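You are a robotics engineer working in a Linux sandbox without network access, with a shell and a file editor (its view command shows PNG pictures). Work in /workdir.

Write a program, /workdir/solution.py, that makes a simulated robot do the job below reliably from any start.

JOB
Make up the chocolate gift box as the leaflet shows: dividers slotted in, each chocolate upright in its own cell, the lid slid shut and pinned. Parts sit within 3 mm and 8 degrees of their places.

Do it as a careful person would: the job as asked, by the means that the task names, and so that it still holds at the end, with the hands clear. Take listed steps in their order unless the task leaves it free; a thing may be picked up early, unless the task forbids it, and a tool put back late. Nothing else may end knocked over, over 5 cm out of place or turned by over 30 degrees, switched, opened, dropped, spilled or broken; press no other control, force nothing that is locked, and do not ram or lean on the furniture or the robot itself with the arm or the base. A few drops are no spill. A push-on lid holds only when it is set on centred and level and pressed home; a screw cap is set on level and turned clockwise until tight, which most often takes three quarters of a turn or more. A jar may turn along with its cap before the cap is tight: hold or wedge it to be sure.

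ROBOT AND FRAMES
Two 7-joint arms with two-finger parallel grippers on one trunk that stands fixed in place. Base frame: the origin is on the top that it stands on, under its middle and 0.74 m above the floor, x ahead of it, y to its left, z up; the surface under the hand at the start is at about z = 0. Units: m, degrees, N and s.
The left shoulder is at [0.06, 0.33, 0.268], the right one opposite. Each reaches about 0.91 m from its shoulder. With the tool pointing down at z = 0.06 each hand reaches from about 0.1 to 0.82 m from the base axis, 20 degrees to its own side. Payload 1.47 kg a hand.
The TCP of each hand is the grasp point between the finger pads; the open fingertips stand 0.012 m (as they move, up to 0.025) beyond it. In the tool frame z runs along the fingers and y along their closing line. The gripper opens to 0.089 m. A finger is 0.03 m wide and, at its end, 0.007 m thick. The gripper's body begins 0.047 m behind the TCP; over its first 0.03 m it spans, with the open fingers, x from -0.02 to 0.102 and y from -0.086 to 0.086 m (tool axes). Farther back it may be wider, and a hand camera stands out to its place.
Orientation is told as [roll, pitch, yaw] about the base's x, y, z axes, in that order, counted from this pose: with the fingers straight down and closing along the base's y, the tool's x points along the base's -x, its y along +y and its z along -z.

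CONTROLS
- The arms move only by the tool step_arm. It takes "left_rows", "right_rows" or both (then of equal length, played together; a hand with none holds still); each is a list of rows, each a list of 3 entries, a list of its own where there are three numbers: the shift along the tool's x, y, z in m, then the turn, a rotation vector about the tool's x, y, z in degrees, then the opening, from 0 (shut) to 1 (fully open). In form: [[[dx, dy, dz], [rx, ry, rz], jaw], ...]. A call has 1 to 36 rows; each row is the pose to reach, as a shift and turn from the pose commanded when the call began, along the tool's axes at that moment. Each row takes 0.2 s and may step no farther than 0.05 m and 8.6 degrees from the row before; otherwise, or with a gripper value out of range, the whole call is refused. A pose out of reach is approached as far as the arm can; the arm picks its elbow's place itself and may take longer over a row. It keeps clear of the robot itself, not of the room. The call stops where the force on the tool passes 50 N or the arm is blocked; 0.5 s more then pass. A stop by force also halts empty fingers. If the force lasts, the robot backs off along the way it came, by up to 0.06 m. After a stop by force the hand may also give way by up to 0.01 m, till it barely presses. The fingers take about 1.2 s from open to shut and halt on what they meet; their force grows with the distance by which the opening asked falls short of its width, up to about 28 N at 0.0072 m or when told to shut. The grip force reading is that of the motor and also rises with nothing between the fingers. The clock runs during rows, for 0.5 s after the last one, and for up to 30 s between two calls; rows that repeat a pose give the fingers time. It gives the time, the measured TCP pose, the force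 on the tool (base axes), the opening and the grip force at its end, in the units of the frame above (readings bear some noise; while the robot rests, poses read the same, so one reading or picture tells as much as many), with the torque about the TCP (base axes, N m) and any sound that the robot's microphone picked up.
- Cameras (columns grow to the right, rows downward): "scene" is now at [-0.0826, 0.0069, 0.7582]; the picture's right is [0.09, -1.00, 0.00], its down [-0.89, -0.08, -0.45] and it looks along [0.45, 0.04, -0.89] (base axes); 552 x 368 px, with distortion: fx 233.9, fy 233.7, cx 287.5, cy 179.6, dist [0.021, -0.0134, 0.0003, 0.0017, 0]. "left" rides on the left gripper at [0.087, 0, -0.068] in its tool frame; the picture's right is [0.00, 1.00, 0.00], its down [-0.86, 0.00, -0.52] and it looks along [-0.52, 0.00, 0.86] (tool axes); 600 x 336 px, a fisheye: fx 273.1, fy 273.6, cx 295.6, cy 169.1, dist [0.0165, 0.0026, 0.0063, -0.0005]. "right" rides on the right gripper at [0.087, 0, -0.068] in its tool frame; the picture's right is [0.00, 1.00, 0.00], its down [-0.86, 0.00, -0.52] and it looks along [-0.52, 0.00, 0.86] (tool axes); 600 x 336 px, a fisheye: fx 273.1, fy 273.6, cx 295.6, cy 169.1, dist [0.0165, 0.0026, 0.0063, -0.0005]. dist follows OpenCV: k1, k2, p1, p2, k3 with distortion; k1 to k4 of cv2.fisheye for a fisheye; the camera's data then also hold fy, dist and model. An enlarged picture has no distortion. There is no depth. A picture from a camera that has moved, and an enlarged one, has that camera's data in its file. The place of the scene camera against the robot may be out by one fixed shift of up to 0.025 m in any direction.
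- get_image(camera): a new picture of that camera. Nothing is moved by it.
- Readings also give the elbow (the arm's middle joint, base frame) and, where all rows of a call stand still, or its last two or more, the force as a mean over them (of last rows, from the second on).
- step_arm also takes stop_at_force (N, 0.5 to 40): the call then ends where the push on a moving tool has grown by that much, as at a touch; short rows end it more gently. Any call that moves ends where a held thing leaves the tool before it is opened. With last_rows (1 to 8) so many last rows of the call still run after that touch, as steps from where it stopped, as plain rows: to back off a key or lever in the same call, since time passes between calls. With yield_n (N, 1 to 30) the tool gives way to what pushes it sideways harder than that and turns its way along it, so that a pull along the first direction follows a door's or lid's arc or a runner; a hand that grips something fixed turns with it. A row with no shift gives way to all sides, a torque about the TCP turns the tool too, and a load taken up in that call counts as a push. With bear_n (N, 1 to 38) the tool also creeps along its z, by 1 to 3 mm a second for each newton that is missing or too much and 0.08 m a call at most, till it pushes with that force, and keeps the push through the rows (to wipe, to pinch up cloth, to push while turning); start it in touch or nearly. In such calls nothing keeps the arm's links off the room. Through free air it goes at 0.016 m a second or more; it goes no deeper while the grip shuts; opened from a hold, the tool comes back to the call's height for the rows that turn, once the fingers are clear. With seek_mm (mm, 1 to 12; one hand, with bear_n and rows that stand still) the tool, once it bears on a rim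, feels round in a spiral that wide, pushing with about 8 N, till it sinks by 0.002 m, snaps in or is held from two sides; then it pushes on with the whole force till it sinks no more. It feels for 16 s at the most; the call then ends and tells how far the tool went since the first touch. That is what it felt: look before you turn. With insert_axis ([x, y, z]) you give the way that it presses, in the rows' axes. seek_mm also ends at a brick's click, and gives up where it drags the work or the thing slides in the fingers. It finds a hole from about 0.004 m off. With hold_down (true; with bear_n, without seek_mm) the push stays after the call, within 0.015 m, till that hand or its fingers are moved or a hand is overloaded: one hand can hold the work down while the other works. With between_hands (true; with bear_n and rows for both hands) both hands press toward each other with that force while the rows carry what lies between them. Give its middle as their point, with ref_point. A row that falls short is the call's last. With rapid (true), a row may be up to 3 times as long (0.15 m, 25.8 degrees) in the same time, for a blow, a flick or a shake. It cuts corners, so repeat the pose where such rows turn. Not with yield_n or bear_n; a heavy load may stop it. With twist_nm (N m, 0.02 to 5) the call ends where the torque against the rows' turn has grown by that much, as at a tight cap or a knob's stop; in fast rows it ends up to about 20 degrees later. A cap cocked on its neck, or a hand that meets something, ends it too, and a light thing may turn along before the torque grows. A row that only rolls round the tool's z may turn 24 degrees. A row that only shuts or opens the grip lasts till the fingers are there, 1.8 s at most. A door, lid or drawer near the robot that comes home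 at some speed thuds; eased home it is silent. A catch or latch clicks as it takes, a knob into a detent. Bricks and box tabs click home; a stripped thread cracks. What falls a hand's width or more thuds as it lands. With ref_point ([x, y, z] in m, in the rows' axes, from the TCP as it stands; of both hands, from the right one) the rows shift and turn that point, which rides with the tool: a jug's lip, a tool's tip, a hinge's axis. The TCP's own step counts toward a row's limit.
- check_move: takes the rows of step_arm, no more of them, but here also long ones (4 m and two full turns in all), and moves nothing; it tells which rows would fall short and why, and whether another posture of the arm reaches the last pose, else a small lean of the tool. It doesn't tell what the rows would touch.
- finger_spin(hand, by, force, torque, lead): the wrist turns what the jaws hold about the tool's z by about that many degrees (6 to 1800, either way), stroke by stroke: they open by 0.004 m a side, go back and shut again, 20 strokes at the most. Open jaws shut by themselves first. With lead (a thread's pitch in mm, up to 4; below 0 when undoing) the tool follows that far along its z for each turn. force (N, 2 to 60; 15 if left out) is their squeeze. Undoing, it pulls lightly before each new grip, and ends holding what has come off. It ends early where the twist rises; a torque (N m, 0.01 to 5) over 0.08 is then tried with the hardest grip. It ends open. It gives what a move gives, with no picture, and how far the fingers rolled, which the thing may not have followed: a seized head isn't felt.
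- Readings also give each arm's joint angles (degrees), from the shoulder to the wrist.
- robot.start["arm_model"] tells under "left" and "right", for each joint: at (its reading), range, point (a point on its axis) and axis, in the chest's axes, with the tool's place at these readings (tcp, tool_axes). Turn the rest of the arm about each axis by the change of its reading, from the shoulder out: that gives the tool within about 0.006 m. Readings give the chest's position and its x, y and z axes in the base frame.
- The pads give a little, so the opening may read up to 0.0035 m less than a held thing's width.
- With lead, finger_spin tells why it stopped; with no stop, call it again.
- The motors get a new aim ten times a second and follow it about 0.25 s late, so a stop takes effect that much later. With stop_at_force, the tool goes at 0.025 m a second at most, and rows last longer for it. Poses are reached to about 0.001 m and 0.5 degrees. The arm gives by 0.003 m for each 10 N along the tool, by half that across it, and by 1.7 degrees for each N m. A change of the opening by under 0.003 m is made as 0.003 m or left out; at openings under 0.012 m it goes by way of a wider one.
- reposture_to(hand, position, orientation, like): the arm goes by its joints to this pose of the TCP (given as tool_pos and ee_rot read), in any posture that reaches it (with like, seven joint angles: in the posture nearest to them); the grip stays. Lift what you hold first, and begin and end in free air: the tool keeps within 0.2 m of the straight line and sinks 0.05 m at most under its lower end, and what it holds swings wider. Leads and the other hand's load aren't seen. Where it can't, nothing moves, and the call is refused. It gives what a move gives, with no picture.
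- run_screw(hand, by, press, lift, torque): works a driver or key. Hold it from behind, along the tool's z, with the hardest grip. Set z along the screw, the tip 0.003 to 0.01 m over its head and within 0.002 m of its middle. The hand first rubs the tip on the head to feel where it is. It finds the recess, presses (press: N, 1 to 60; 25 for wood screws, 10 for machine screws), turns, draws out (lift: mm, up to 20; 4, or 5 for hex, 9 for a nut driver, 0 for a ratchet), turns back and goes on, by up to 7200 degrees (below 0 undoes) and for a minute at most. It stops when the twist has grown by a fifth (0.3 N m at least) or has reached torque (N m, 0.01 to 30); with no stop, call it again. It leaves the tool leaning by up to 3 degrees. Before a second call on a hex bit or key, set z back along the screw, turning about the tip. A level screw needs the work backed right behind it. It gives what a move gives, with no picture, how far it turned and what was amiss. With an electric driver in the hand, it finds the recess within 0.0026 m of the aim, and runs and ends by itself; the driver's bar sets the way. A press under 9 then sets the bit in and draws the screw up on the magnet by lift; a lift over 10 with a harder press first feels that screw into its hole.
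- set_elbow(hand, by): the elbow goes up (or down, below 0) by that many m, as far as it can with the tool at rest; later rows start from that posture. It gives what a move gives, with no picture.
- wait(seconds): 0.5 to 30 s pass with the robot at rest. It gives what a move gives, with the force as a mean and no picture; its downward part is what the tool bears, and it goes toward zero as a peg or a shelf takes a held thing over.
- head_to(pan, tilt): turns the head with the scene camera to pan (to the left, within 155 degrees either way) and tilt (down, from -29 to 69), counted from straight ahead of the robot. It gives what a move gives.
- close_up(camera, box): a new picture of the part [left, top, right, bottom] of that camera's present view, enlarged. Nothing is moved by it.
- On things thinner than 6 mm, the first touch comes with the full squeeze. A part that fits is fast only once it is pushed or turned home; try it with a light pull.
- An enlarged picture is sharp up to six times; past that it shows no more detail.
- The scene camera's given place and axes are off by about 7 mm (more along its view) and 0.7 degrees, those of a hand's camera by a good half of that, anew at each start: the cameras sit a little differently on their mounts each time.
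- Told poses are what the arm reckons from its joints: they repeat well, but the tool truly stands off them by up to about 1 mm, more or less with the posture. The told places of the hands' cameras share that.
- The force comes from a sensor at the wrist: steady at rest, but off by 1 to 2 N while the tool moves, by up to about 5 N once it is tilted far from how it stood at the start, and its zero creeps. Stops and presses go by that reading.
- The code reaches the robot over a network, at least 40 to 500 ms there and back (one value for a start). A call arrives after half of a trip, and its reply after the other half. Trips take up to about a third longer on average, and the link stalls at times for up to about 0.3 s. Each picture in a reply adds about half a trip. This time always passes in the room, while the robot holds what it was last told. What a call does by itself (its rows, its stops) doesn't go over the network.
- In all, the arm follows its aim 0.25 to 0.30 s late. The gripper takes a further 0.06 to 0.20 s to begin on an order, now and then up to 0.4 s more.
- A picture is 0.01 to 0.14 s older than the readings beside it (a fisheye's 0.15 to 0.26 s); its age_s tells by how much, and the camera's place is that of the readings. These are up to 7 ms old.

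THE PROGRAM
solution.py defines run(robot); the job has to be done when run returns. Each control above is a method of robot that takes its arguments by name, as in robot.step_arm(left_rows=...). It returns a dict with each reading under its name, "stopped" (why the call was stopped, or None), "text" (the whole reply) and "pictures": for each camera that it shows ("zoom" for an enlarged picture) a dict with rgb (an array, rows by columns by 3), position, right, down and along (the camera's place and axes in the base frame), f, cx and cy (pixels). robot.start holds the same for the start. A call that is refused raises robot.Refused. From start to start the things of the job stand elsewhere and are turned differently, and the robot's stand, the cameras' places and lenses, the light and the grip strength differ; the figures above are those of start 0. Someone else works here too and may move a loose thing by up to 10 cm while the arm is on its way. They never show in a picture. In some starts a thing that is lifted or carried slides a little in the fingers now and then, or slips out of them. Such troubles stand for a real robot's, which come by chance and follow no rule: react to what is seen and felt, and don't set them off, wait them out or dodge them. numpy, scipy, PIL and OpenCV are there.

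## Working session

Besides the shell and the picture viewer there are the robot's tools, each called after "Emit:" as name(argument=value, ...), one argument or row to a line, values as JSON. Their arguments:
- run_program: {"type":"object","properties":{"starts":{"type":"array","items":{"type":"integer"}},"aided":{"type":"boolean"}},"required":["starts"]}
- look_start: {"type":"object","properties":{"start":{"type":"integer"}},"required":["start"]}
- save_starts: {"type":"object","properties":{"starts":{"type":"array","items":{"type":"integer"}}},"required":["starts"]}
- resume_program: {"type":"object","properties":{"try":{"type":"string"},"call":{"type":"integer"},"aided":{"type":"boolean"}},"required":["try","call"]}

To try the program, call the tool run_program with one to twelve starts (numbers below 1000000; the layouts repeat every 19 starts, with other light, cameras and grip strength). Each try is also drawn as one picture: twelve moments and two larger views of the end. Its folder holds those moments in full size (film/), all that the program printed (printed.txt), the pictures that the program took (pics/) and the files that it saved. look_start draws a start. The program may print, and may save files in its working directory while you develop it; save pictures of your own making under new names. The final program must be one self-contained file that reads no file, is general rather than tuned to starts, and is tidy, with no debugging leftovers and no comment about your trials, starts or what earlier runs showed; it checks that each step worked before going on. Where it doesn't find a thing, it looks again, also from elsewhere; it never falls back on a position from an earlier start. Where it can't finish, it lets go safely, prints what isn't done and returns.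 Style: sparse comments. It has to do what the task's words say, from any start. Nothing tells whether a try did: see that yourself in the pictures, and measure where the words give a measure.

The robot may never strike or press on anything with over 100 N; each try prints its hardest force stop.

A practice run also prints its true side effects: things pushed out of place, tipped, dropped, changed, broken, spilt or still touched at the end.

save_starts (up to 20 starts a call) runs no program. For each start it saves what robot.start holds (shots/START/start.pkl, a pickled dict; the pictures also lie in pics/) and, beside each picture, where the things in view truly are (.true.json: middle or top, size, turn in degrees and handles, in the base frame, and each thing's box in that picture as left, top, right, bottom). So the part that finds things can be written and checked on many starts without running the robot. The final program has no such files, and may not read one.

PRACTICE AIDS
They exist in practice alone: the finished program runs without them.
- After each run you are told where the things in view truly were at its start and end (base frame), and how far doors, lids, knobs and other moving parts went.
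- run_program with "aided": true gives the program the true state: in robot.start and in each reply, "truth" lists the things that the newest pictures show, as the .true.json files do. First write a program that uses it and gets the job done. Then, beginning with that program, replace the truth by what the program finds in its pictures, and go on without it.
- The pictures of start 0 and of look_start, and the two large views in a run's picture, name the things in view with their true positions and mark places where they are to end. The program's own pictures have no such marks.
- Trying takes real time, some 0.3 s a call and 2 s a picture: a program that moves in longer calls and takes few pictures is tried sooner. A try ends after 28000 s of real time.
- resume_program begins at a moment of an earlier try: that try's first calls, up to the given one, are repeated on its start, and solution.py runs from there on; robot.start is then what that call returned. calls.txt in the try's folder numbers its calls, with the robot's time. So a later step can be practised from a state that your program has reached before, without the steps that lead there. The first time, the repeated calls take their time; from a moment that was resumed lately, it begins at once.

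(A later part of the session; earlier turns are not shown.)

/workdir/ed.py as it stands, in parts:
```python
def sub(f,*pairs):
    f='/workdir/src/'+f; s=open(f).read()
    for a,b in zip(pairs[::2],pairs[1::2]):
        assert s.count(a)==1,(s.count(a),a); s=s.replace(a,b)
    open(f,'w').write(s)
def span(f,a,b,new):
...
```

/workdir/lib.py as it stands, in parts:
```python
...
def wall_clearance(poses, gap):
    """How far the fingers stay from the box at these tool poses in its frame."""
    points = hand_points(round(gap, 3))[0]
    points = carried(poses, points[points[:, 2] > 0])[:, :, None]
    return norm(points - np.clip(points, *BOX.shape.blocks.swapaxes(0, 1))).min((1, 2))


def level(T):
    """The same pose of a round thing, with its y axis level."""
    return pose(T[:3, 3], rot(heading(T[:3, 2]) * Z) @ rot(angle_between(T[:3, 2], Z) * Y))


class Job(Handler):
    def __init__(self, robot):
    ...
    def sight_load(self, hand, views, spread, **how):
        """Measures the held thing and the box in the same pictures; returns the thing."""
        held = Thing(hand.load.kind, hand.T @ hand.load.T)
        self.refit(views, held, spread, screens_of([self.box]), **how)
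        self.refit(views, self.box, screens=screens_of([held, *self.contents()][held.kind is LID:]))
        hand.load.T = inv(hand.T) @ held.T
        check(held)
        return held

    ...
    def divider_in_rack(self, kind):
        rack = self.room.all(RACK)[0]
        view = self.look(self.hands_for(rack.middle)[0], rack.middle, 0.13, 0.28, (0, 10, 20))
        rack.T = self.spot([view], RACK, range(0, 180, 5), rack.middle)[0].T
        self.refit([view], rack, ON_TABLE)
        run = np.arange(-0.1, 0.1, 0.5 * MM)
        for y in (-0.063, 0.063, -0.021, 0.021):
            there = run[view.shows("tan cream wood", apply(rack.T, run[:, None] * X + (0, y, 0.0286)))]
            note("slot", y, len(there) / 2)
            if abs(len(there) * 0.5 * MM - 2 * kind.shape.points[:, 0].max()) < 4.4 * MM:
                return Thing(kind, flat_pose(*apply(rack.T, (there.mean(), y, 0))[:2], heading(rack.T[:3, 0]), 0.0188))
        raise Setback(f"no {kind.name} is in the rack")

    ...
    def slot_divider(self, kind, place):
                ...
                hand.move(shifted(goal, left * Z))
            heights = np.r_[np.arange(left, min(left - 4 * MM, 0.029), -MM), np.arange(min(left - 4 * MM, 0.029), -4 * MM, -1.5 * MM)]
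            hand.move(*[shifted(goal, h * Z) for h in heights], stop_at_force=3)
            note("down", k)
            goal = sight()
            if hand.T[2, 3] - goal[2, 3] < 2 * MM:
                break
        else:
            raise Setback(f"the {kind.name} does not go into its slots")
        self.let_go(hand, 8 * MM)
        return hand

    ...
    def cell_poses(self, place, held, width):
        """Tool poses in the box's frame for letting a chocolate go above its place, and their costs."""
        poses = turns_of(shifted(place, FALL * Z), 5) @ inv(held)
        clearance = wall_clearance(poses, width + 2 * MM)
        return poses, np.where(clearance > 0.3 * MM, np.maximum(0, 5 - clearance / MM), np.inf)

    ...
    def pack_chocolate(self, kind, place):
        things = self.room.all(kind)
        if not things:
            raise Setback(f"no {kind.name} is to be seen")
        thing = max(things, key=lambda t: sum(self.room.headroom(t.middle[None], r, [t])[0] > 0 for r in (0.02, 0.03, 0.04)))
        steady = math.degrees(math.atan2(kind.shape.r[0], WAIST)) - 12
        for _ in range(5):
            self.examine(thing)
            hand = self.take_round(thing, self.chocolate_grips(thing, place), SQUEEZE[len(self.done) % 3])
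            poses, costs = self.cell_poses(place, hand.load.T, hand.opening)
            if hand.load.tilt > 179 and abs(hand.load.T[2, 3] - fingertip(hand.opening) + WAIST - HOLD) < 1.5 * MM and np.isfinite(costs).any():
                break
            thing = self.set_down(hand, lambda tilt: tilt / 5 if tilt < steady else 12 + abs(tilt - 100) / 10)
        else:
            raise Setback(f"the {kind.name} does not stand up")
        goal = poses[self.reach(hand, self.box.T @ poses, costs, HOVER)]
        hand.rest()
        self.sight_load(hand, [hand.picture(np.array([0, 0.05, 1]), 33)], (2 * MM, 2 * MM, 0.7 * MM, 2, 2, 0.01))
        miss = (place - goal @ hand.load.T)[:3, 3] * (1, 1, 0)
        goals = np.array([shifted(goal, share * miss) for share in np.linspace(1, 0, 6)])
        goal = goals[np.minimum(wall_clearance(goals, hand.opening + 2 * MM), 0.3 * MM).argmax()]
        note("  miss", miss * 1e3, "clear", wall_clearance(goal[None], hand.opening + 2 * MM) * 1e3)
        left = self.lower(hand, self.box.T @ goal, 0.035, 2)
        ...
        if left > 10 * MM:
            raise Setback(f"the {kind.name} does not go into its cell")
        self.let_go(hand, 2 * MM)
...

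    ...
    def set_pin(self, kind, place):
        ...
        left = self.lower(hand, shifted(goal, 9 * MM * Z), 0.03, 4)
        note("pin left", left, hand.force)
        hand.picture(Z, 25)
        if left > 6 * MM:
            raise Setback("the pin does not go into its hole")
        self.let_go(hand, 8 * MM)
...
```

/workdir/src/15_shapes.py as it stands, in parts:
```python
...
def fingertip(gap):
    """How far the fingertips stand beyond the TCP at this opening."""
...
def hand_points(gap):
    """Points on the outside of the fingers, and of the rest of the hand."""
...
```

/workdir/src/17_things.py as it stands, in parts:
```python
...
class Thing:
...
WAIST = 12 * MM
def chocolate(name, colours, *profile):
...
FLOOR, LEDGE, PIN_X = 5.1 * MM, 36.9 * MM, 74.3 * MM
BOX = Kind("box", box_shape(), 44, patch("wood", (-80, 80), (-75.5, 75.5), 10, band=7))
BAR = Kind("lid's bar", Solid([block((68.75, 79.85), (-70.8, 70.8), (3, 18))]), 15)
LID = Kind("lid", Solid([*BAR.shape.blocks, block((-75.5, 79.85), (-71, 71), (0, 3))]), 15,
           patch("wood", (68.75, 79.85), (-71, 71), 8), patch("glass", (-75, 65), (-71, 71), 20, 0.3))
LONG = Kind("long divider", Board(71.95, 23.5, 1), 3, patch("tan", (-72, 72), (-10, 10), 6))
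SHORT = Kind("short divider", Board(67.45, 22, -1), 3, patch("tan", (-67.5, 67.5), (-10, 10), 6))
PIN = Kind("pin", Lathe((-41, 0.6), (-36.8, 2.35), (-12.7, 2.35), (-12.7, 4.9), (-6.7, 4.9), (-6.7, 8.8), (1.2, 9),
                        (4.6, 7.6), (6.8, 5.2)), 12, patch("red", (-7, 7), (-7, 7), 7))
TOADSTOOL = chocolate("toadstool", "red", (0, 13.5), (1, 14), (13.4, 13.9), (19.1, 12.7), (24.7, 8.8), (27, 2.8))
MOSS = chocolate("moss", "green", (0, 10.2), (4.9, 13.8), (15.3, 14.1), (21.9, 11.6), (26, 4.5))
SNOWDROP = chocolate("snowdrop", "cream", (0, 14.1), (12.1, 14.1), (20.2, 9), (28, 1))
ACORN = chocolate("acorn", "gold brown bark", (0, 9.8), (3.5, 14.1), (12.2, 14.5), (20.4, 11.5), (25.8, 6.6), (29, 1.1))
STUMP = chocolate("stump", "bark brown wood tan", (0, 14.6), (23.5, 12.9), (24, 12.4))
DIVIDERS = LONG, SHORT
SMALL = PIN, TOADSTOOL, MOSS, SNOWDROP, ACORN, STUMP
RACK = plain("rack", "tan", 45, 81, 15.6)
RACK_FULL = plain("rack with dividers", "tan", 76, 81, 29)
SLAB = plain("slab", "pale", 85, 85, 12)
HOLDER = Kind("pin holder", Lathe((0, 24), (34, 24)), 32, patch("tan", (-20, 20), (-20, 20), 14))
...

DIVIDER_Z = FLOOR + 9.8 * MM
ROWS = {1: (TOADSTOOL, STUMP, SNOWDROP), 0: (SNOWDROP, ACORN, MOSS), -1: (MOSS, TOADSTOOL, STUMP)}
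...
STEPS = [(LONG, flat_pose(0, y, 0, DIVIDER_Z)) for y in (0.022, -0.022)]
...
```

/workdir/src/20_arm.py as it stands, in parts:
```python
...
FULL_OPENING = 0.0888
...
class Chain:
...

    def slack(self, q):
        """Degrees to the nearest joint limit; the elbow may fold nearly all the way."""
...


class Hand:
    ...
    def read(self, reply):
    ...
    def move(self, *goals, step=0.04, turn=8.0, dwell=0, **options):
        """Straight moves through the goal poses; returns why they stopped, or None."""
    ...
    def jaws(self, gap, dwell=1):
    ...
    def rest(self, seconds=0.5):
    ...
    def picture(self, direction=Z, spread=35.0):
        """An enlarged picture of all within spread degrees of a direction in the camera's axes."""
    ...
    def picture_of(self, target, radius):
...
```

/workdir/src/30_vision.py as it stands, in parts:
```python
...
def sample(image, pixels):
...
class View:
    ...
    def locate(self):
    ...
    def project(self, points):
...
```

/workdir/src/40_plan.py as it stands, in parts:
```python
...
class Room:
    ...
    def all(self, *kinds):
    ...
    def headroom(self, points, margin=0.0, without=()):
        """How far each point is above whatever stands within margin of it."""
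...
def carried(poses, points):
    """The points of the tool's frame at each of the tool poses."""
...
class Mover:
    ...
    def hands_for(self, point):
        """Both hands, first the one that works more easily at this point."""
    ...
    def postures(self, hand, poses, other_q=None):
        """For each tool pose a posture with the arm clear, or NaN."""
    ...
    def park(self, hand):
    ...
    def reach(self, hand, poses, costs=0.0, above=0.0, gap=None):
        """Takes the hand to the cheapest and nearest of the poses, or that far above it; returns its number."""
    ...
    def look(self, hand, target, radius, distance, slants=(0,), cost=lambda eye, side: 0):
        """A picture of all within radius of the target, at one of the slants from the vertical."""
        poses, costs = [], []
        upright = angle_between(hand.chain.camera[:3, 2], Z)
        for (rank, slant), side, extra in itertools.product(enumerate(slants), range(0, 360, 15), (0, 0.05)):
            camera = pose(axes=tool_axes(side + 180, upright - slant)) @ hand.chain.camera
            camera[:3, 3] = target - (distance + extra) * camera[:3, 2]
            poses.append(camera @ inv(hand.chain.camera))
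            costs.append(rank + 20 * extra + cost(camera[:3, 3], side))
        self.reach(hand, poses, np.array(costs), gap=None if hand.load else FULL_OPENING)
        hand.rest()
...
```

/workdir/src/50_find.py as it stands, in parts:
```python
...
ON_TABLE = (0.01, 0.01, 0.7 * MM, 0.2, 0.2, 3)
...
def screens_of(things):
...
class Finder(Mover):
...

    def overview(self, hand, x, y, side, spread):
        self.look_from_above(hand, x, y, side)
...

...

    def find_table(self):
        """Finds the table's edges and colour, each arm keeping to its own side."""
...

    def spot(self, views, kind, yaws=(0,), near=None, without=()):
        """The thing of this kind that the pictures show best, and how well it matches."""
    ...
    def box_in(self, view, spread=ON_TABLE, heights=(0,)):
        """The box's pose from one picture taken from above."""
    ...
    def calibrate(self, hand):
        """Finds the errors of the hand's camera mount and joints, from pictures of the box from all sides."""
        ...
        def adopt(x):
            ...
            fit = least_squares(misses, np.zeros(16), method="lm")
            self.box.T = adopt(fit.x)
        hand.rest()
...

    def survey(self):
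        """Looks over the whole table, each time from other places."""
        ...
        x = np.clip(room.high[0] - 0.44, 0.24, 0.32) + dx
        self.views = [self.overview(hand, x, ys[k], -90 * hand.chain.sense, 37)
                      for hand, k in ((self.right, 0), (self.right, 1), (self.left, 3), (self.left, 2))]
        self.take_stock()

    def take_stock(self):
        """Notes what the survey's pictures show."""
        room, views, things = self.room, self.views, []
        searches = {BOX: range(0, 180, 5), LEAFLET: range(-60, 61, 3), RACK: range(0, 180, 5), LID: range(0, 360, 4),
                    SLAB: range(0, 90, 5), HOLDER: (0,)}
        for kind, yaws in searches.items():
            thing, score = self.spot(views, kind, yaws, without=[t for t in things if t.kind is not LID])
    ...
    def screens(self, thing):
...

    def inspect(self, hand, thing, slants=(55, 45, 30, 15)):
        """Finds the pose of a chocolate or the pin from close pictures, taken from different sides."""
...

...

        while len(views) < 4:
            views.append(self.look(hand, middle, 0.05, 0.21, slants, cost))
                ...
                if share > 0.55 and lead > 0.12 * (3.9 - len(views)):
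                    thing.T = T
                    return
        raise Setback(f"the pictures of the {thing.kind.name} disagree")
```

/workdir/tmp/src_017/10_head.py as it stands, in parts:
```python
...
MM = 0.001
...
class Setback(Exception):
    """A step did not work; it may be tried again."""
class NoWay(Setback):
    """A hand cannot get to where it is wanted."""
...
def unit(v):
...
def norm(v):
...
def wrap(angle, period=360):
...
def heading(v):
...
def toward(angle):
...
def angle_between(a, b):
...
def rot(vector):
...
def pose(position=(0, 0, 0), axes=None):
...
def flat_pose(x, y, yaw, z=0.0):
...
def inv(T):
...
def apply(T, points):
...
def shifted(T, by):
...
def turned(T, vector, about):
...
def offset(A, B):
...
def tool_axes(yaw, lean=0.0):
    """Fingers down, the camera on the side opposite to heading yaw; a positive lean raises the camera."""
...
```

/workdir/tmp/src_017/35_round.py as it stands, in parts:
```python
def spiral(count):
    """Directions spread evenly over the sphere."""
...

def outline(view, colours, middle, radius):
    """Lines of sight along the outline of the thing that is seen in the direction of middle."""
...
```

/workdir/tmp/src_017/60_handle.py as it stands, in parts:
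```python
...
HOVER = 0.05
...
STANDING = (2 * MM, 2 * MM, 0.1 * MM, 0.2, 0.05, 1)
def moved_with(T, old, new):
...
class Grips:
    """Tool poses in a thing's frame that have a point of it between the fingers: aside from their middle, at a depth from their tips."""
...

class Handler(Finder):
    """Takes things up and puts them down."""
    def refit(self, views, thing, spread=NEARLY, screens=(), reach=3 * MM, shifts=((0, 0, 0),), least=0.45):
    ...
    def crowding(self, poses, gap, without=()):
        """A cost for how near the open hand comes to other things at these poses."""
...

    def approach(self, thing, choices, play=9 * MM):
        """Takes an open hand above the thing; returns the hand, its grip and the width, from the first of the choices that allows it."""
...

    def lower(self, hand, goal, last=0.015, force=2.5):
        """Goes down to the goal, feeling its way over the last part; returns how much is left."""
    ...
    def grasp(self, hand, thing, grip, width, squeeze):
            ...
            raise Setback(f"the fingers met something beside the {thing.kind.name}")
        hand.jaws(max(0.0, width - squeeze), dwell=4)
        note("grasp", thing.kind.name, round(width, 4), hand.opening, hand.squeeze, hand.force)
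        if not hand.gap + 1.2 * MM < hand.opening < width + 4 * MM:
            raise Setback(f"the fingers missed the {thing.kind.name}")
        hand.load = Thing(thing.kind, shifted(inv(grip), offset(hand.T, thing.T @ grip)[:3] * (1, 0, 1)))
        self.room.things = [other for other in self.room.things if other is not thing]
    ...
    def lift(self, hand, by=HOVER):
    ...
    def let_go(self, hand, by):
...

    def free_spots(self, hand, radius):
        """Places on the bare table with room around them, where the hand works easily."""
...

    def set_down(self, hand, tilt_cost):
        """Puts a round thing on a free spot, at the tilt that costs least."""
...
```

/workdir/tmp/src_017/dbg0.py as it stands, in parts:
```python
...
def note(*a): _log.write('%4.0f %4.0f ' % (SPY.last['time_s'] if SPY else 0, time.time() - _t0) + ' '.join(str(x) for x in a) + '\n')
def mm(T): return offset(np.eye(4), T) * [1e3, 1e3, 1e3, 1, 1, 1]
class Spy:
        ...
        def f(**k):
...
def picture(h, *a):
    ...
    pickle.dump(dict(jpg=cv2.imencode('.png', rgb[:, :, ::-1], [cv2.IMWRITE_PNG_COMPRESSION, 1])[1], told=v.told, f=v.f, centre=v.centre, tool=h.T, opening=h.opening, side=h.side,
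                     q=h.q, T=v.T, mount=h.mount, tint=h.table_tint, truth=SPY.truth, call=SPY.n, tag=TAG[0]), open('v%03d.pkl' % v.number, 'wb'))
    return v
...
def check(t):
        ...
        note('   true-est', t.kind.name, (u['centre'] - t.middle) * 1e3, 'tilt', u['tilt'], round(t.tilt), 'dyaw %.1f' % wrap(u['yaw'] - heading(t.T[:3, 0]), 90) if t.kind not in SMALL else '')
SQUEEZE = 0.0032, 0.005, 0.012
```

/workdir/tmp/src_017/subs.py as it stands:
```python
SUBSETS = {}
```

```bash
cd /workdir && cat > tmp/e.py <<'EOF'
import sys; sys.path.insert(0,'/workdir')
from ed import *
span('50_find.py','            self.box.T = adopt(fit.x)','    def survey','''            note("cal worst %.1f" % abs(fit.fun).max())
            if abs(fit.fun).max() > 6:
                adopt(np.zeros(16))
                raise Setback(f"the {hand.side} camera's pictures of the box disagree")
            self.box.T = adopt(fit.x)
        hand.rest()
        hand.aim, hand.calibrated = hand.T, True
        note("cal", hand.side, mm(hand.mount), hand.offsets, mm(self.box.T)[[0, 1, 5]])

''')
sub('50_find.py','''        room, views, things = self.room, self.views, []
''','''        room, views, things = self.room, self.views, []
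        for view in views:
            view.locate()
''')
span('50_find.py','    def overview','    def find_table','''    def overview(self, hand, x, y):
        poses = []
        for dx, turn in itertools.product((0, 0.04, -0.04, 0.08), (0, 20, -20, 180)):
            poses.append(hand.chain.looking_at((x + dx, y, 0), 0.46, turn - 90 * hand.chain.sense, 0))
        self.reach(hand, poses, 2.0 * np.arange(len(poses)), gap=FULL_OPENING)
        hand.rest()
        return hand.picture(np.array([0, -0.13, 1]), 37)

''')
sub('50_find.py','''        self.views = [self.overview(hand, x, ys[k], -90 * hand.chain.sense, 37)
                      for hand, k in ((self.right, 0), (self.right, 1), (self.left, 3), (self.left, 2))]
''','''        self.views = [self.overview(hand, x, y) for hand, part in zip(self.hands, (ys[:2], ys[:1:-1])) for y in part]
''')
sub('20_arm.py','''    def slack(self, q):''','''    def looking_at(self, target, distance, side, slant):
        """The tool pose at which the camera sees the target from a heading, at a slant from the vertical."""
        camera = pose(axes=tool_axes(side + 180, angle_between(self.camera[:3, 2], Z) - slant)) @ self.camera
        camera[:3, 3] = target - distance * camera[:3, 2]
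        return camera @ inv(self.camera)

    def slack(self, q):''')
span('40_plan.py','        upright = angle_between(hand.chain.camera','        self.reach(hand, poses, np.array(costs)','''        for (rank, slant), side, extra in itertools.product(enumerate(slants), range(0, 360, 15), (0, 0.05)):
            poses.append(hand.chain.looking_at(target, distance + extra, side, slant))
            costs.append(rank + 20 * extra + cost((poses[-1] @ hand.chain.camera)[:3, 3], side))
''')
sub('40_plan.py','gap=None if hand.load else FULL_OPENING','gap=FULL_OPENING')
span('50_find.py','    def inspect','        while len(views) < 4','''    def with_either_hand(self, thing, action):
        for hand in self.hands_for(thing.middle):
            with contextlib.suppress(NoWay):
                return action(hand)
        raise NoWay(f"neither hand can get at the {thing.kind.name}")

    def look_down_on(self, thing, radius):
        return self.with_either_hand(thing, lambda hand: self.look(hand, thing.middle, radius, 0.28, (0, 10, 20, 35)))

    def find_box(self, hand):
        self.box.T = self.box_in(self.look(hand, self.box.middle, 0.135, 0.3, (0, 12)))

    def inspect(self, hand, thing, slants=(55, 45, 30, 15)):
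        """Finds the pose of a chocolate or the pin from close pictures, taken from different sides."""
        middle, views, outlines = thing.T[:3, 3], [], []
        steps = np.arange(0.02, 0.15, 0.008)[:, None]

        def cost(eye, side):
            sight = unit(eye - middle)
            hidden = self.room.headroom(middle - 0.01 * Z + steps * sight, 12 * MM, [thing]).min() < 0
            behind = np.maximum(middle + 0.029 * Z - steps[:5] * sight, (-9, -9, 0.013))
            cluttered = self.room.headroom(behind, 12 * MM, [thing]).min() < 0
            return 6 * hidden + 2 * cluttered + sum(max(0, 55 - angle_between(sight, view.eye - middle)) / 3 for view in views)

''')
sub('50_find.py','''                    thing.T = T
                    return
''','''                    thing.T = pose(T[:3, 3]) if angle_between(T[:3, 2], Z) < 7 and thing.kind is not PIN else level(T)
                    return
''')
sub('35_round.py','''def outline(view''','''def level(T):
    """The same pose of a round thing, with its y axis level."""
    return pose(T[:3, 3], rot(heading(T[:3, 2]) * Z) @ rot(angle_between(T[:3, 2], Z) * Y))


def outline(view''','def spiral(count):','''# ---------------------------------------------------------------- round things in pictures

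def spiral(count):''')
span('60_handle.py','    def approach','    def lower','''    def approach(self, thing, grips, play):
        """Takes an open hand above the thing; returns the hand and the grip that it is to take."""
        poses, gap = thing.T @ grips.poses, grips.width + play
        costs = grips.costs + self.crowding(poses, gap, [thing, *self.room.all(RACK_FULL)[:thing.kind in DIVIDERS]])
        hand, k = self.with_either_hand(thing, lambda hand: (hand, self.reach(hand, poses, costs, HOVER, gap)))
        hand.rest()
        note("approach", thing.kind.name, hand.side, grips.yaw[k], grips.lean[k], grips.aside[k], grips.depth[k], "cost %.1f" % costs[k])
        return hand, grips.poses[k]

''')
sub('60_handle.py','''        hand.jaws(max(0.0, width - squeeze), dwell=4)
''','''        gap = hand.gap
        hand.jaws(max(0.0, width - squeeze), dwell=4)
''','''            raise Setback(f"the fingers missed the {thing.kind.name}")
''','''            hand.jaws(gap, dwell=3)
            raise Setback(f"the fingers missed the {thing.kind.name}")
        hand.taken_at = hand.T
''','''    def free_spots''','''    def put_back(self, hand):
        self.reach(hand, [hand.taken_at], above=HOVER)
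        self.lower(hand, hand.taken_at, 0.025)
        self.let_go(hand, 10 * MM)

    def push(self, hand, start, way, yaws, force):
        """Sets the shut fingers' tips at start and pushes along the way, till the force is reached."""
        poses = Grips(start, 0, yaws).poses
        goal = poses[self.reach(hand, poses, above=HOVER, gap=0)]
        if self.lower(hand, goal, 0.03) == 0 or way[2] < 0:
            hand.move(shifted(goal, way), step=0.002, stop_at_force=force)
        hand.move(shifted(hand.aim, -3 * MM * unit(way)))
        self.lift(hand)

    def free_spots''')
span('60_handle.py','    def set_down',None,'''    def set_down(self, hand, tilt_cost=lambda tilt: 0):
        """Puts a round thing on a free spot, at the tilt that costs least; if it has to lie, with its top toward the arm."""
        load, poses, costs = hand.load, [], []
        for lean in range(-40, 66, 5):
            held = Thing(load.kind, pose(axes=tool_axes(0, lean)) @ load.T)
            foot = np.r_[held.middle[:2], apply(held.T, held.shape.points)[:, 2].min()]
            for drop in (0.3, 2, 4, 6, 9, 12):
                poses.append(pose(drop * MM * Z - foot, tool_axes(0, lean)))
                costs.append(tilt_cost(held.tilt) + drop / 3 + abs(lean) / 40)
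        places = np.array([flat_pose(*spot[:2], yaw) for spot in self.free_spots(hand, 0.045) for yaw in range(0, 360, 20)])
        poses = (places.reshape(-1, 1, 4, 4) @ poses).reshape(-1, 4, 4)
        costs = np.add.outer(np.arange(len(places)) / 60, costs).ravel() + self.crowding(poses, hand.opening + 12 * MM)
        axes = poses[:, :3, :3] @ load.T[:3, 2]
        costs += (abs(axes[:, 2]) < 0.6) * abs(wrap(heading(axes) - heading(hand.chain.shoulder - poses[:, :3, 3]))) / 90
        goal = poses[self.reach(hand, poses, costs, HOVER)]
        self.lower(hand, goal, 0.03, 2)
        thing = Thing(load.kind, hand.T @ load.T)
        note("set down", mm(thing.T)[:3], "tilt %.0f" % thing.tilt, "drop %.1f" % (apply(thing.T, thing.shape.points)[:, 2].min() * 1e3))
        self.let_go(hand, 12 * MM)
        self.room.things.append(thing)
        return thing

    def take_round(self, thing, choices):
        """Takes up a chocolate or the pin, by the first of the choices of grips that allows it; returns the hand."""
        for grips in choices:
            with contextlib.suppress(NoWay):
                hand, grip = self.approach(thing, grips, 9 * MM)
                break
        else:
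            raise NoWay(f"there is no room for the fingers beside the {thing.kind.name}")
        seen = Thing(thing.kind, thing.T)
        self.refit([hand.picture_of(thing.middle, 0.04)], seen, (2 * MM, 2 * MM, 2 * MM, 1, 1, 0.01), self.screens(thing), least=0.4)
        sight = seen.T[:3, 3] - apply(hand.T, hand.chain.camera[:3, 3])
        change = seen.T[:3, 3] - thing.T[:3, 3]
        thing.T = shifted(thing.T, change - sight * change[2] / sight[2])
        check(thing)
        self.grasp(hand, thing, grip, min(grips.width, np.ptp(thing.shape.points @ grip[:3, 1])), (6 if thing.kind is PIN else 4.5) * MM)
        return hand

    def take_upright(self, thing, final_grips, other_grips, tilt_cost):
        """Takes up a round thing by one of its final grips, first setting it down anew for as long as none is possible."""
        for _ in range(5):
            self.with_either_hand(thing, lambda hand: self.inspect(hand, thing))
            with contextlib.suppress(NoWay):
                return self.take_round(thing, final_grips(thing))
            thing = self.set_down(self.take_round(thing, other_grips(thing)), tilt_cost)
        raise Setback(f"the {thing.kind.name} cannot be taken upright")
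''')
sub('60_handle.py','''class Handler(Finder):''','''def plain_grips(thing):
    """Grips from above on a round thing, whichever way it lies."""
    for width in 2 * thing.shape.radius + np.array([1, 5]) * MM:
        grips = Grips((0, 0, 0), width, range(0, 360, 10), range(-30, 46, 15), (0, -5, 5, -9, 9, -12, 12), (5,))
        grips.poses = inv(thing.T) @ pose(thing.T[:3, 3] if thing.kind is PIN else thing.middle) @ grips.poses
        points = abs(carried(np.linalg.inv(grips.poses), thing.shape.points))
        needed = 2 * np.where(points[..., 0] < 15 * MM, points[..., 1], 0).max(1)
        grips.costs = abs(grips.lean) / 30 + abs(grips.aside) / 5 + np.minimum(abs(needed - width) / MM, 8)
        grips.costs[abs(grips.poses[:, 2, 1]) > (0.8 if thing.kind is PIN else 1)] = np.inf
        yield grips


class Handler(Finder):''')
sub('17_things.py','''DIVIDER_Z = FLOOR''','''# How far above its foot the fingertips hold a chocolate.
HOLDS = {TOADSTOOL: 9.5 * MM, MOSS: 9.5 * MM, SNOWDROP: 8.5 * MM, ACORN: 6.5 * MM, STUMP: 12 * MM}
DIVIDER_Z = FLOOR''')
EOF
python3 tmp/e.py
cat > src/70_job.py <<'EOF'
# ---------------------------------------------------------------- the job

# The fingertips stay above the dividers, at this height.
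TIP_LEVEL = 25.9 * MM


def grid(xs=(0,), ys=(0,), zs=(0,)):
    return np.array(list(itertools.product(xs, ys, zs))) * MM


def turns_of(T, step):
    return np.array([T @ flat_pose(0, 0, yaw) for yaw in range(0, 360, step)])


def wall_clearance(poses, gap):
    """How far the fingers stay from the box at these tool poses in its frame."""
    points = hand_points(round(gap, 3))[0]
    points = carried(poses, points[points[:, 2] > 0])[:, :, None]
    return norm(points - np.clip(points, *BOX.shape.blocks.swapaxes(0, 1))).min((1, 2))


def wall_costs(poses, gap, ample):
    clearance = wall_clearance(poses, gap)
    return np.where(clearance > 0.3 * MM, np.maximum(0, ample - clearance) / MM, np.inf)


def cell_poses(place, held, width):
    """Tool poses in the box's frame for letting a chocolate go above its place, and their costs."""
    poses = turns_of(place, 5) @ inv(held)
    poses[:, 2, 3] = TIP_LEVEL + fingertip(width)
    return poses, wall_costs(poses, width + 2 * MM, 5 * MM)


def righting_grips(thing):
    """Grips by which a chocolate can be stood up, then any."""
    grips = Grips(-3 * MM * Z, 2 * thing.shape.radius, range(0, 360, 15), range(-180, 180, 5), (0, -5, 5, -9, 9), (4, 7))
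    lean = np.clip(grips.lean, -35, 60)
    fall = (15 + grips.aside * np.sign(lean)) * np.sin(np.radians(abs(lean))) + grips.depth * np.cos(np.radians(lean)) - 8
    grips.costs = abs(grips.lean - lean) / 5 + np.maximum(fall, 0) / 3 + abs(grips.aside) / 10 + abs(lean) / 60 - grips.depth / 6
    yield grips
    yield from plain_grips(thing)


class Job(Handler):
    def __init__(self, robot):
        super().__init__(robot)
        self.done, self.to_do = [], list(STEPS)
        self.attempt = 0

    def contents(self):
        return [Thing(BAR if kind is LID else kind, self.box.T @ place) for kind, place in self.done]

    def loose(self, kind):
        """The thing of this kind that lies most freely, or another one after two attempts."""
        things = sorted(self.room.all(kind), key=lambda t: sum(self.room.headroom(t.middle[None], r, [t])[0] < 0 for r in (0.02, 0.03, 0.04)))
        if not things:
            raise Setback(f"no {kind.name} is to be seen")
        return things[self.attempt // 2 % len(things)]

    def look_twice(self):
        """Looks closely where the survey shows too many of a kind, and behind the large things if it shows too few."""
        surplus = {kind: len(self.room.all(kind)) - sum(step[0] is kind for step in self.to_do) for kind in SMALL}
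        doubtful = [kind for kind in SMALL if surplus[kind] > 0] + [BOX, RACK, HOLDER, LID, SLAB] * (min(surplus.values()) < 0)
        for thing in self.room.all(*doubtful):
            with contextlib.suppress(NoWay):
                self.views.append(self.look_down_on(thing, 0.08 if thing.kind in SMALL else 0.18))
        if doubtful:
            note("LOOK TWICE", {k.name: v for k, v in surplus.items() if v})
            self.take_stock()

    def free_hands(self):
        for hand in self.hands:
            if hand.T[2, 3] < 0.09:
                self.lift(hand)
        for hand in self.hands:
            if hand.load and hand.load.kind in SMALL:
                self.set_down(hand)
            elif hand.load:
                self.put_back(hand)

    def get_ready(self):
        """Frees the hands and finds everything anew."""
        self.free_hands()
        if self.left.table_tint is None:
            self.find_table()
        self.survey()
        for hand in (self.left, self.right):
            if not hand.calibrated:
                self.calibrate(hand)
                self.take_stock()
        self.look_twice()
        self.with_either_hand(self.box, self.find_box)
        self.room.things += [thing for thing in self.contents() if thing.kind is BAR]

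    def sight_load(self, hand, views, spread, **how):
        """Measures the held thing and the box in the same pictures; returns the thing."""
        held = Thing(hand.load.kind, hand.T @ hand.load.T)
        self.refit(views, held, spread, screens_of([self.box]), **how)
        self.refit(views, self.box, screens=screens_of([held, *self.contents()][held.kind is LID:]))
        hand.load.T = inv(hand.T) @ held.T
        check(held)
        return held

    # Dividers

    def divider_in_rack(self, kind):
        """Tells the dividers in the rack's slots apart by the ends and notches along their tops."""
        rack = self.loose(RACK)
        view = self.look_down_on(rack, 0.13)
        rack.T = self.spot([view], RACK, range(0, 180, 5), rack.middle)[0].T
        self.refit([view], rack, ON_TABLE)
        run, shifts = np.arange(-0.1, 0.1, 0.25 * MM), np.arange(-0.018, 0.018, 0.25 * MM)
        marks = [(kind.shape.half - 0.3 * MM, 5, 1)] + [(notch, 25, 2) for notch in kind.shape.notches_on_top]
        found = []
        for y in (-0.063, 0.063, -0.021, 0.021):
            top = apply(rack.T, run[:, None] * X + (0, y, 0.0286) + grid(ys=(-0.6, 0, 0.6))[:, None])
            slope = norm(np.gradient(sample(view.image, view.project(top)).mean(0), axis=0))
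            scores = np.min([weight * np.interp(shifts + sign * at, run, ndimage.maximum_filter1d(slope, window))
                             for at, window, weight in marks for sign in (-1, 1)], 0)
            note("slot", y, round(4 * scores.max(), 2))
            if scores.max() > 0.04:
                found.append(rack.T @ pose((shifts[scores.argmax()], y, 0)))
        if not found:
            raise Setback(f"no {kind.name} is in the rack")
        T = found[self.attempt // 2 % len(found)]
        return Thing(kind, flat_pose(*T[:2, 3], heading(T[:3, 0]), 0.0188))

    def take_divider(self, kind):
        divider = self.divider_in_rack(kind)
        grips = Grips((0, 0, 0), 3 * MM, (0, 180), range(-30, 31, 10), (0,), (1.3, 0, -2, -4, -6))
        grips.costs = abs(grips.lean) / 3 - grips.depth
        hand, grip = self.approach(divider, grips, 17 * MM)
        view = hand.picture(np.array([0, -0.2, 1]), 25)
        self.refit([view], divider, STANDING, screens_of(self.room.all(RACK)), 1.5 * MM, grid(range(-2, 3)))
        self.grasp(hand, divider, grip, grips.width, grips.width)
        return hand

    def slot_divider(self, kind, place):
        hand = self.take_divider(kind)
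        places = turns_of(place, 180)
        place = places[self.reach(hand, self.box.T @ places @ inv(hand.load.T), above=0.065)]
        hand.rest()

        def sight(shifts):
            view = hand.picture(np.array([0, -0.03, 1]), 33)
            held = self.sight_load(hand, [view], (MM, 0.7 * MM, MM, 0.3, 0.5, 0.5), reach=MM, shifts=shifts)
            note("  rel", mm(inv(self.box.T @ place) @ held.T))
            return moved_with(hand.T, held.T, self.box.T @ place)

        hand.move(shifted(sight(grid(range(-8, 9), zs=(0, -2, -4, -6))), 0.048 * Z), step=0.004, stop_at_force=3)
        goal = sight(grid(range(-3, 4)))
        for k in range(8):
            left = hand.T[2, 3] - goal[2, 3]
            if k % 2:
                here = hand.T
                hand.move(*[turned(shifted(here, (0.7 + 0.15 * k) * MM * toward(a) - MM * Z), 0.3 * math.sin(a / 35) * Z, here[:3, 3])
                            for a in range(0, 720, 45)], here)
                goal = shifted(here, -left * Z)
            else:
                left += 2 * MM * (k > 0)
                hand.move(shifted(goal, left * Z))
            heights = np.r_[np.arange(left, min(left - 4 * MM, 0.029), -MM), np.arange(min(left - 4 * MM, 0.029), -4 * MM, -1.5 * MM)]
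            hand.move(*[shifted(goal, h * Z) for h in heights], stop_at_force=3)
            note("down", k, "left %.1f" % ((hand.T[2, 3] - goal[2, 3]) / MM))
            if hand.T[2, 3] - goal[2, 3] < min(3 + 3 * k, 12) * MM:
                self.let_go(hand, 8 * MM)
                return hand
            goal = sight(grid(range(-2, 3)) if hand.T[2, 3] - goal[2, 3] > 0.028 else grid())
        raise Setback(f"the {kind.name} does not go into its slots")

    def seat_divider(self, hand, divider, place):
        """Presses down on the half of a divider that stands higher."""
        top = max(apply(divider.T, grid((-45, 45), zs=(9.85,))), key=lambda point: point[2])
        self.push(hand, top + 5 * MM * Z, (0.022 - top[2] - 5 * MM) * Z, heading(divider.T[:3, 0]) + np.array([0, 180]), 8)

    # Chocolates

    def packing_grips(self, thing, place):
        """Grips that can put a chocolate straight into its cell."""
        if thing.tilt < 35:
            shape, z = thing.shape, HOLDS[thing.kind] - WAIST
            width = 2 * max(np.interp(z, shape.z, shape.r), shape.r[shape.z > z].max())
            grips = Grips(z * Z, width, range(0, 360, 10), (0,), (0, -3, 3, -7, 7, -10, 10))
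            for k, aside in enumerate(grips.aside[:7]):
                poses, costs = cell_poses(place, inv(grips.poses[k]), width)
                fine = np.isfinite(costs)
                reached = [np.isfinite(self.postures(hand, self.box.T @ poses[fine])[:, 0]) for hand in self.hands]
                grips.costs[grips.aside == aside] = abs(aside) / 4 + min(costs[fine][reached[0] & reached[1]], default=np.inf)
            yield grips

    def pack_chocolate(self, kind, place):
        steady = math.degrees(math.atan2(kind.shape.r[0], WAIST)) - 12
        hand = self.take_upright(self.loose(kind), lambda thing: self.packing_grips(thing, place), righting_grips,
                                 lambda tilt: tilt / 5 if tilt < steady else 12 + abs(tilt - 100) / 10)
        poses, costs = cell_poses(place, hand.load.T, hand.opening)
        goal = poses[self.reach(hand, self.box.T @ poses, costs, HOVER)]
        hand.rest()
        self.sight_load(hand, [hand.picture(np.array([0, 0.05, 1]), 33)], (2 * MM, 2 * MM, 0.7 * MM, 2, 2, 0.01))
        miss = (place - goal @ hand.load.T)[:3, 3] * (1, 1, 0) + MISPLACE()
        goals = np.array([shifted(goal, share * miss) for share in np.linspace(1, 0, 6)])
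        goal = goals[np.minimum(wall_clearance(goals, hand.opening + 2 * MM), 0.3 * MM).argmax()]
        note("  miss", miss * 1e3, "clear", wall_clearance(goal[None], hand.opening + 2 * MM) * 1e3)
        left = self.lower(hand, self.box.T @ goal, 0.035, 2)
        note("  left", round(left * 1e3, 1), mm(inv(self.box.T @ place) @ hand.T @ hand.load.T)[:3])
        if left > 5 * MM:
            raise Setback(f"the {kind.name} does not go into its cell")
        self.let_go(hand, 2 * MM)
        return hand

    def centre_chocolate(self, hand, thing, place):
        """Pinches a chocolate's top and draws it to the middle of its cell."""
        z = TIP_LEVEL - place[2, 3]
        grips = Grips(z * Z, 2 * np.interp(z, thing.shape.z, thing.shape.r), range(0, 360, 15), (0,), range(-12, 13, 2))
        miss = (inv(self.box.T) @ thing.T - place)[:3, 3] * (1, 1, 0)
        poses, gap = shifted(place, miss) @ grips.poses, grips.width + 3 * MM
        costs = wall_costs(poses, gap, 2 * MM) + wall_costs(place @ grips.poses, gap, 2 * MM) + (grips.aside / 8) ** 2
        k = self.reach(hand, self.box.T @ poses, costs - abs(poses[:, :3, 1] @ unit(miss)), HOVER, gap)
        if self.lower(hand, self.box.T @ poses[k], 0.025, 2) < 3 * MM:
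            hand.jaws(grips.width - PINCH, dwell=3)
            note("pinch", thing.kind.name, grips.aside[k], miss @ poses[k][:3, :3] * 1e3, round(grips.width, 4), hand.opening, hand.squeeze, hand.force)
            hand.move(self.box.T @ place @ grips.poses[k], step=MM)
            note("  drawn", hand.opening, hand.squeeze, hand.force)
            hand.jaws(gap, dwell=3)
        self.lift(hand)

    # Lid and pin

    def take_lid(self):
        lid = self.loose(LID)
        view = self.look_down_on(lid, 0.14)
        lid.T = self.spot([view], LID, range(0, 360, 4), lid.middle)[0].T
        self.refit([view], lid, ON_TABLE)
        grips = Grips((PIN_X, 0, 6 * MM), 11.1 * MM, (90, 270), range(-30, 31, 10), (0,), (0, -2, -4, -6))
        grips.costs = abs(grips.lean) / 3 - grips.depth + np.where(15 * np.sin(np.radians(abs(grips.lean))) + grips.depth < 2, 0, np.inf)
        hand, grip = self.approach(lid, grips, 14 * MM)
        self.refit([hand.picture(np.array([0, -0.1, 1]), 33)], lid, STANDING)
        self.grasp(hand, lid, grip, grips.width, grips.width)
        return hand

    def slide_lid(self, kind, place):
        """Sets the lid's front edge on the ledge in the mouth of the grooves and pushes it home."""
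        hand = self.take_lid()
        self.reach(hand, [self.box.T @ place @ inv(hand.load.T)], above=HOVER)
        hand.rest()
        views = [hand.picture_of(apply(hand.T @ hand.load.T, x * X), 0.09) for x in (0.05, -0.04)]
        self.sight_load(hand, views, (MM, MM, MM, 0.5, 1, 0.5), shifts=grid(ys=(0, -4, 4), zs=(0, -4)))

        def at(out, up=0.5, dip=0):
            lid = shifted(place, (out * MM, 0, up * MM))
            return self.box.T @ turned(lid, -dip * Y, apply(lid, -0.0755 * X)) @ inv(hand.load.T)

        hand.move(at(149, 50, 2), step=0.02)
        if self.lower(hand, at(149, -1, 2), 0.012, 1.5) > 4 * MM:
            raise Setback("the lid does not come down on its ledge")
        way = [(140, -0.5, 2), (125, 0, 1), (100,), (75,), (50,), (25,), (-2,)]
        for k, stage in enumerate(way):
            before = self.box.middle
            stuck = hand.move(at(*stage), step=0.004, stop_at_force=8) and stage[0] > 0
            view = hand.picture_of(apply(self.box.T, (0.04, 0, 0.04)), 0.09)
            self.refit([view], self.box, screens=screens_of([Thing(BAR, hand.T @ hand.load.T), *self.contents()]),
                       shifts=grid(range(-24, 1, 4)), least=0)
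            note("lid", stage[0], hand.force, mm(inv(self.box.T @ place) @ hand.T @ hand.load.T))
            if stuck or norm(self.box.middle - before) > 6 * MM:
                hand.move(*[at(*stage) for stage in way[k::-1]], at(155, 0, 2), step=0.005, stop_at_force=15)
                raise Setback("the lid sticks in its grooves")
        self.let_go(hand, 10 * MM)
        self.room.things.append(Thing(BAR, self.box.T @ place))
        return hand

    def push_lid(self, hand, lid, place):
        out = offset(self.box.T @ place, lid.T)[0]
        self.push(hand, apply(lid.T, (0.091, 0, 0.012)), -(out + 6 * MM) * lid.T[:3, 0], heading(lid.T[:3, 1]) + np.array([0, 180]), 8)

    def set_pin(self, kind, place):
        grips = Grips(-2 * MM * Z, 18 * MM, range(0, 360, 15), range(-35, 21, 5), (0, -4, 4, -7, 7, -10, 10), (3, 5))
        grips.costs = abs(grips.lean) / 30 + abs(grips.aside) / 5 - grips.depth / 3
        hand = self.take_upright(self.loose(PIN), lambda pin: [grips], plain_grips, lambda tilt: abs(tilt - 78) / 5)
        places = turns_of(shifted(place, 9 * MM * Z), 10)
        poses = self.box.T @ places @ inv(hand.load.T)
        place = places[self.reach(hand, poses, self.crowding(poses, hand.opening + 8 * MM), 0.04)]
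        hand.rest()
        held = self.sight_load(hand, [hand.picture(Z, 33)], (2 * MM, 2 * MM, 0.7 * MM, 4, 4, 0.01))
        goal = moved_with(hand.T, held.T, self.box.T @ place)
        for aside in grid((0, 2.5, -2.5, 5, -5)):
            trial = shifted(goal, rot(heading(goal[:3, 0]) * Z) @ aside)
            hand.move(shifted(trial, 0.028 * Z), step=0.01)
            left = self.lower(hand, trial, 0.03)
            note("pin left", round(left * 1e3, 1), hand.force)
            if left < 5 * MM:
                self.let_go(hand, 8 * MM)
                return hand
            hand.move(shifted(trial, 0.028 * Z), step=0.01)
        raise Setback("the pin does not go into its hole")

    def press_pin(self, hand, pin, place):
        self.push(hand, apply(pin.T, 0.012 * Z), (place[2, 3] - pin.T[2, 3] - 7 * MM) * Z, range(0, 360, 15), 8)

    # The steps

    def measure(self, hand, kind, place):
        """The part as it sits at its place in the box, or None if it is not there."""
        diagonal = heading(self.box.T[:3, 0]) + 45
        target = apply(self.box.T, place[:3, 3] * (0.5, 0.5, 1))
        views = []
        for _ in range(2):
            views.append(self.look(hand, target, 0.105, 0.22, (20, 12), lambda eye, side: abs(wrap(side - diagonal, 90)) / 10
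                                   + sum(40 * (0.15 - norm(eye - view.eye)) for view in views)))
        part = Thing(BAR if kind is LID else kind, self.box.T @ place)
        self.refit(views, self.box, screens=screens_of([part, *self.contents()]), shifts=grid((0, -4, 4), (0, -4, 4)))
        part.T = self.box.T @ place
        if kind in DIVIDERS:
            spread, shifts = (0.5 * MM, 0.5 * MM, 2 * MM, 2, 3, 0.3), grid(zs=range(0, 21, 3))
        elif kind is LID:
            spread, shifts = (3 * MM, MM, 0.5 * MM, 0.3, 0.3, 0.3), grid(range(0, 25, 3))
        elif kind is PIN:
            spread, shifts = (MM, MM, 3 * MM, 2, 2, 0.01), grid(zs=range(0, 16, 3))
        else:
            spread, shifts = (3 * MM, 3 * MM, 0.3 * MM, 1, 1, 0.01), grid(range(-6, 7, 3), range(-6, 7, 3))
        with contextlib.suppress(Setback):
            self.refit(views, part, spread, screens_of([self.box, *self.contents()]), 2.5 * MM, shifts, 0.44 if kind in SMALL else 0.55)
            note("CHECK", kind.name, mm(inv(self.box.T @ place) @ part.T))
            check(part)
            return part
        return None

    def settle(self, hand, kind, place):
        """Tells whether the part is in the box, and nudges it to its place if it is a little off."""
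        nudge = {LONG: self.seat_divider, SHORT: self.seat_divider, LID: self.push_lid, PIN: self.press_pin}.get(kind, self.centre_chocolate)
        for allowed in (1.8, 1.8, 2.2, 2.6, 3):
            part = self.measure(hand, kind, place)
            if part is None:
                return False
            ends = grid((-60, 60)) if kind in DIVIDERS else grid()
            if norm(apply(part.T, ends) - apply(self.box.T @ place, ends)).max() < allowed * MM:
                return True
            nudge(hand, part, place)
        raise Setback(f"the {kind.name} does not sit in its place")

    def add(self, kind, place):
        put_in = {LONG: self.slot_divider, SHORT: self.slot_divider, LID: self.slide_lid, PIN: self.set_pin}.get(kind, self.pack_chocolate)
        if self.attempt or not self.done:
            self.get_ready()
        if self.attempt and self.settle(self.hands[self.attempt % 2], kind, place):
            return
        if not self.settle(put_in(kind, place), kind, place):
            raise Setback(f"the {kind.name} is not to be seen in its place")

    def work(self):
        while self.to_do and self.attempt < 6:
            try:
                note("STEP", self.to_do[0][0].name, mm(self.to_do[0][1])[:2])
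                self.add(*self.to_do[0])
                self.done.append(self.to_do.pop(0))
                self.attempt = 0
            except (Setback, self.robot.Refused) as setback:
                note("SETBACK", setback)
                self.attempt += 1
        with contextlib.suppress(Setback):
            self.free_hands()
        for hand in self.hands:
            with contextlib.suppress(Setback):
                if hand.load:
                    self.lower(hand, shifted(hand.aim, -hand.aim[2, 3] * Z), 1.0)
                    self.let_go(hand, 10 * MM)
                self.park(hand)
EOF
cat > src/e9.py <<'EOF'
import os, traceback
def run(robot):
    key = round(robot.start['left_tool_pos'][0], 4)
    if key in SUBSETS:
        STEPS[:] = [STEPS[k] for k in SUBSETS[key]]; Job.look_twice = lambda s: None
        global MISPLACE
        rng = np.random.default_rng(int(key * 1e4)); MISPLACE = lambda: toward(rng.uniform(0, 360)) * rng.uniform(3, 5) * MM
    job = Job(Spy(robot)); note(os.getcwd(), robot.start['left_tool_pos'])
    try: job.work()
    except Exception: note('CRASH', traceback.format_exc())
    note('end', 'NOT DONE' if job.to_do else 'done', len(job.done))
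EOF
python3 - <<'EOF'
s=open('/workdir/src/dbg0.py').read()
s=s.replace("SQUEEZE = 0.0032, 0.005, 0.012","MISPLACE = lambda: 0\nPINCH = 0.004").replace("tag=TAG[0])","tag=' '.join(f.name for f in __import__('traceback').extract_stack()[-9:-1]))")
open('/workdir/src/dbg0.py','w').write(s)
EOF
python3 subs.py 0:0,1,2,3,4,5,6,7,8,9,10,11,12 6:0,1,2,3,4,5,6,7,8,9,10,11,12 7:13,14 9:13,14 8:13,14
```

```text
1817 solution.py
```

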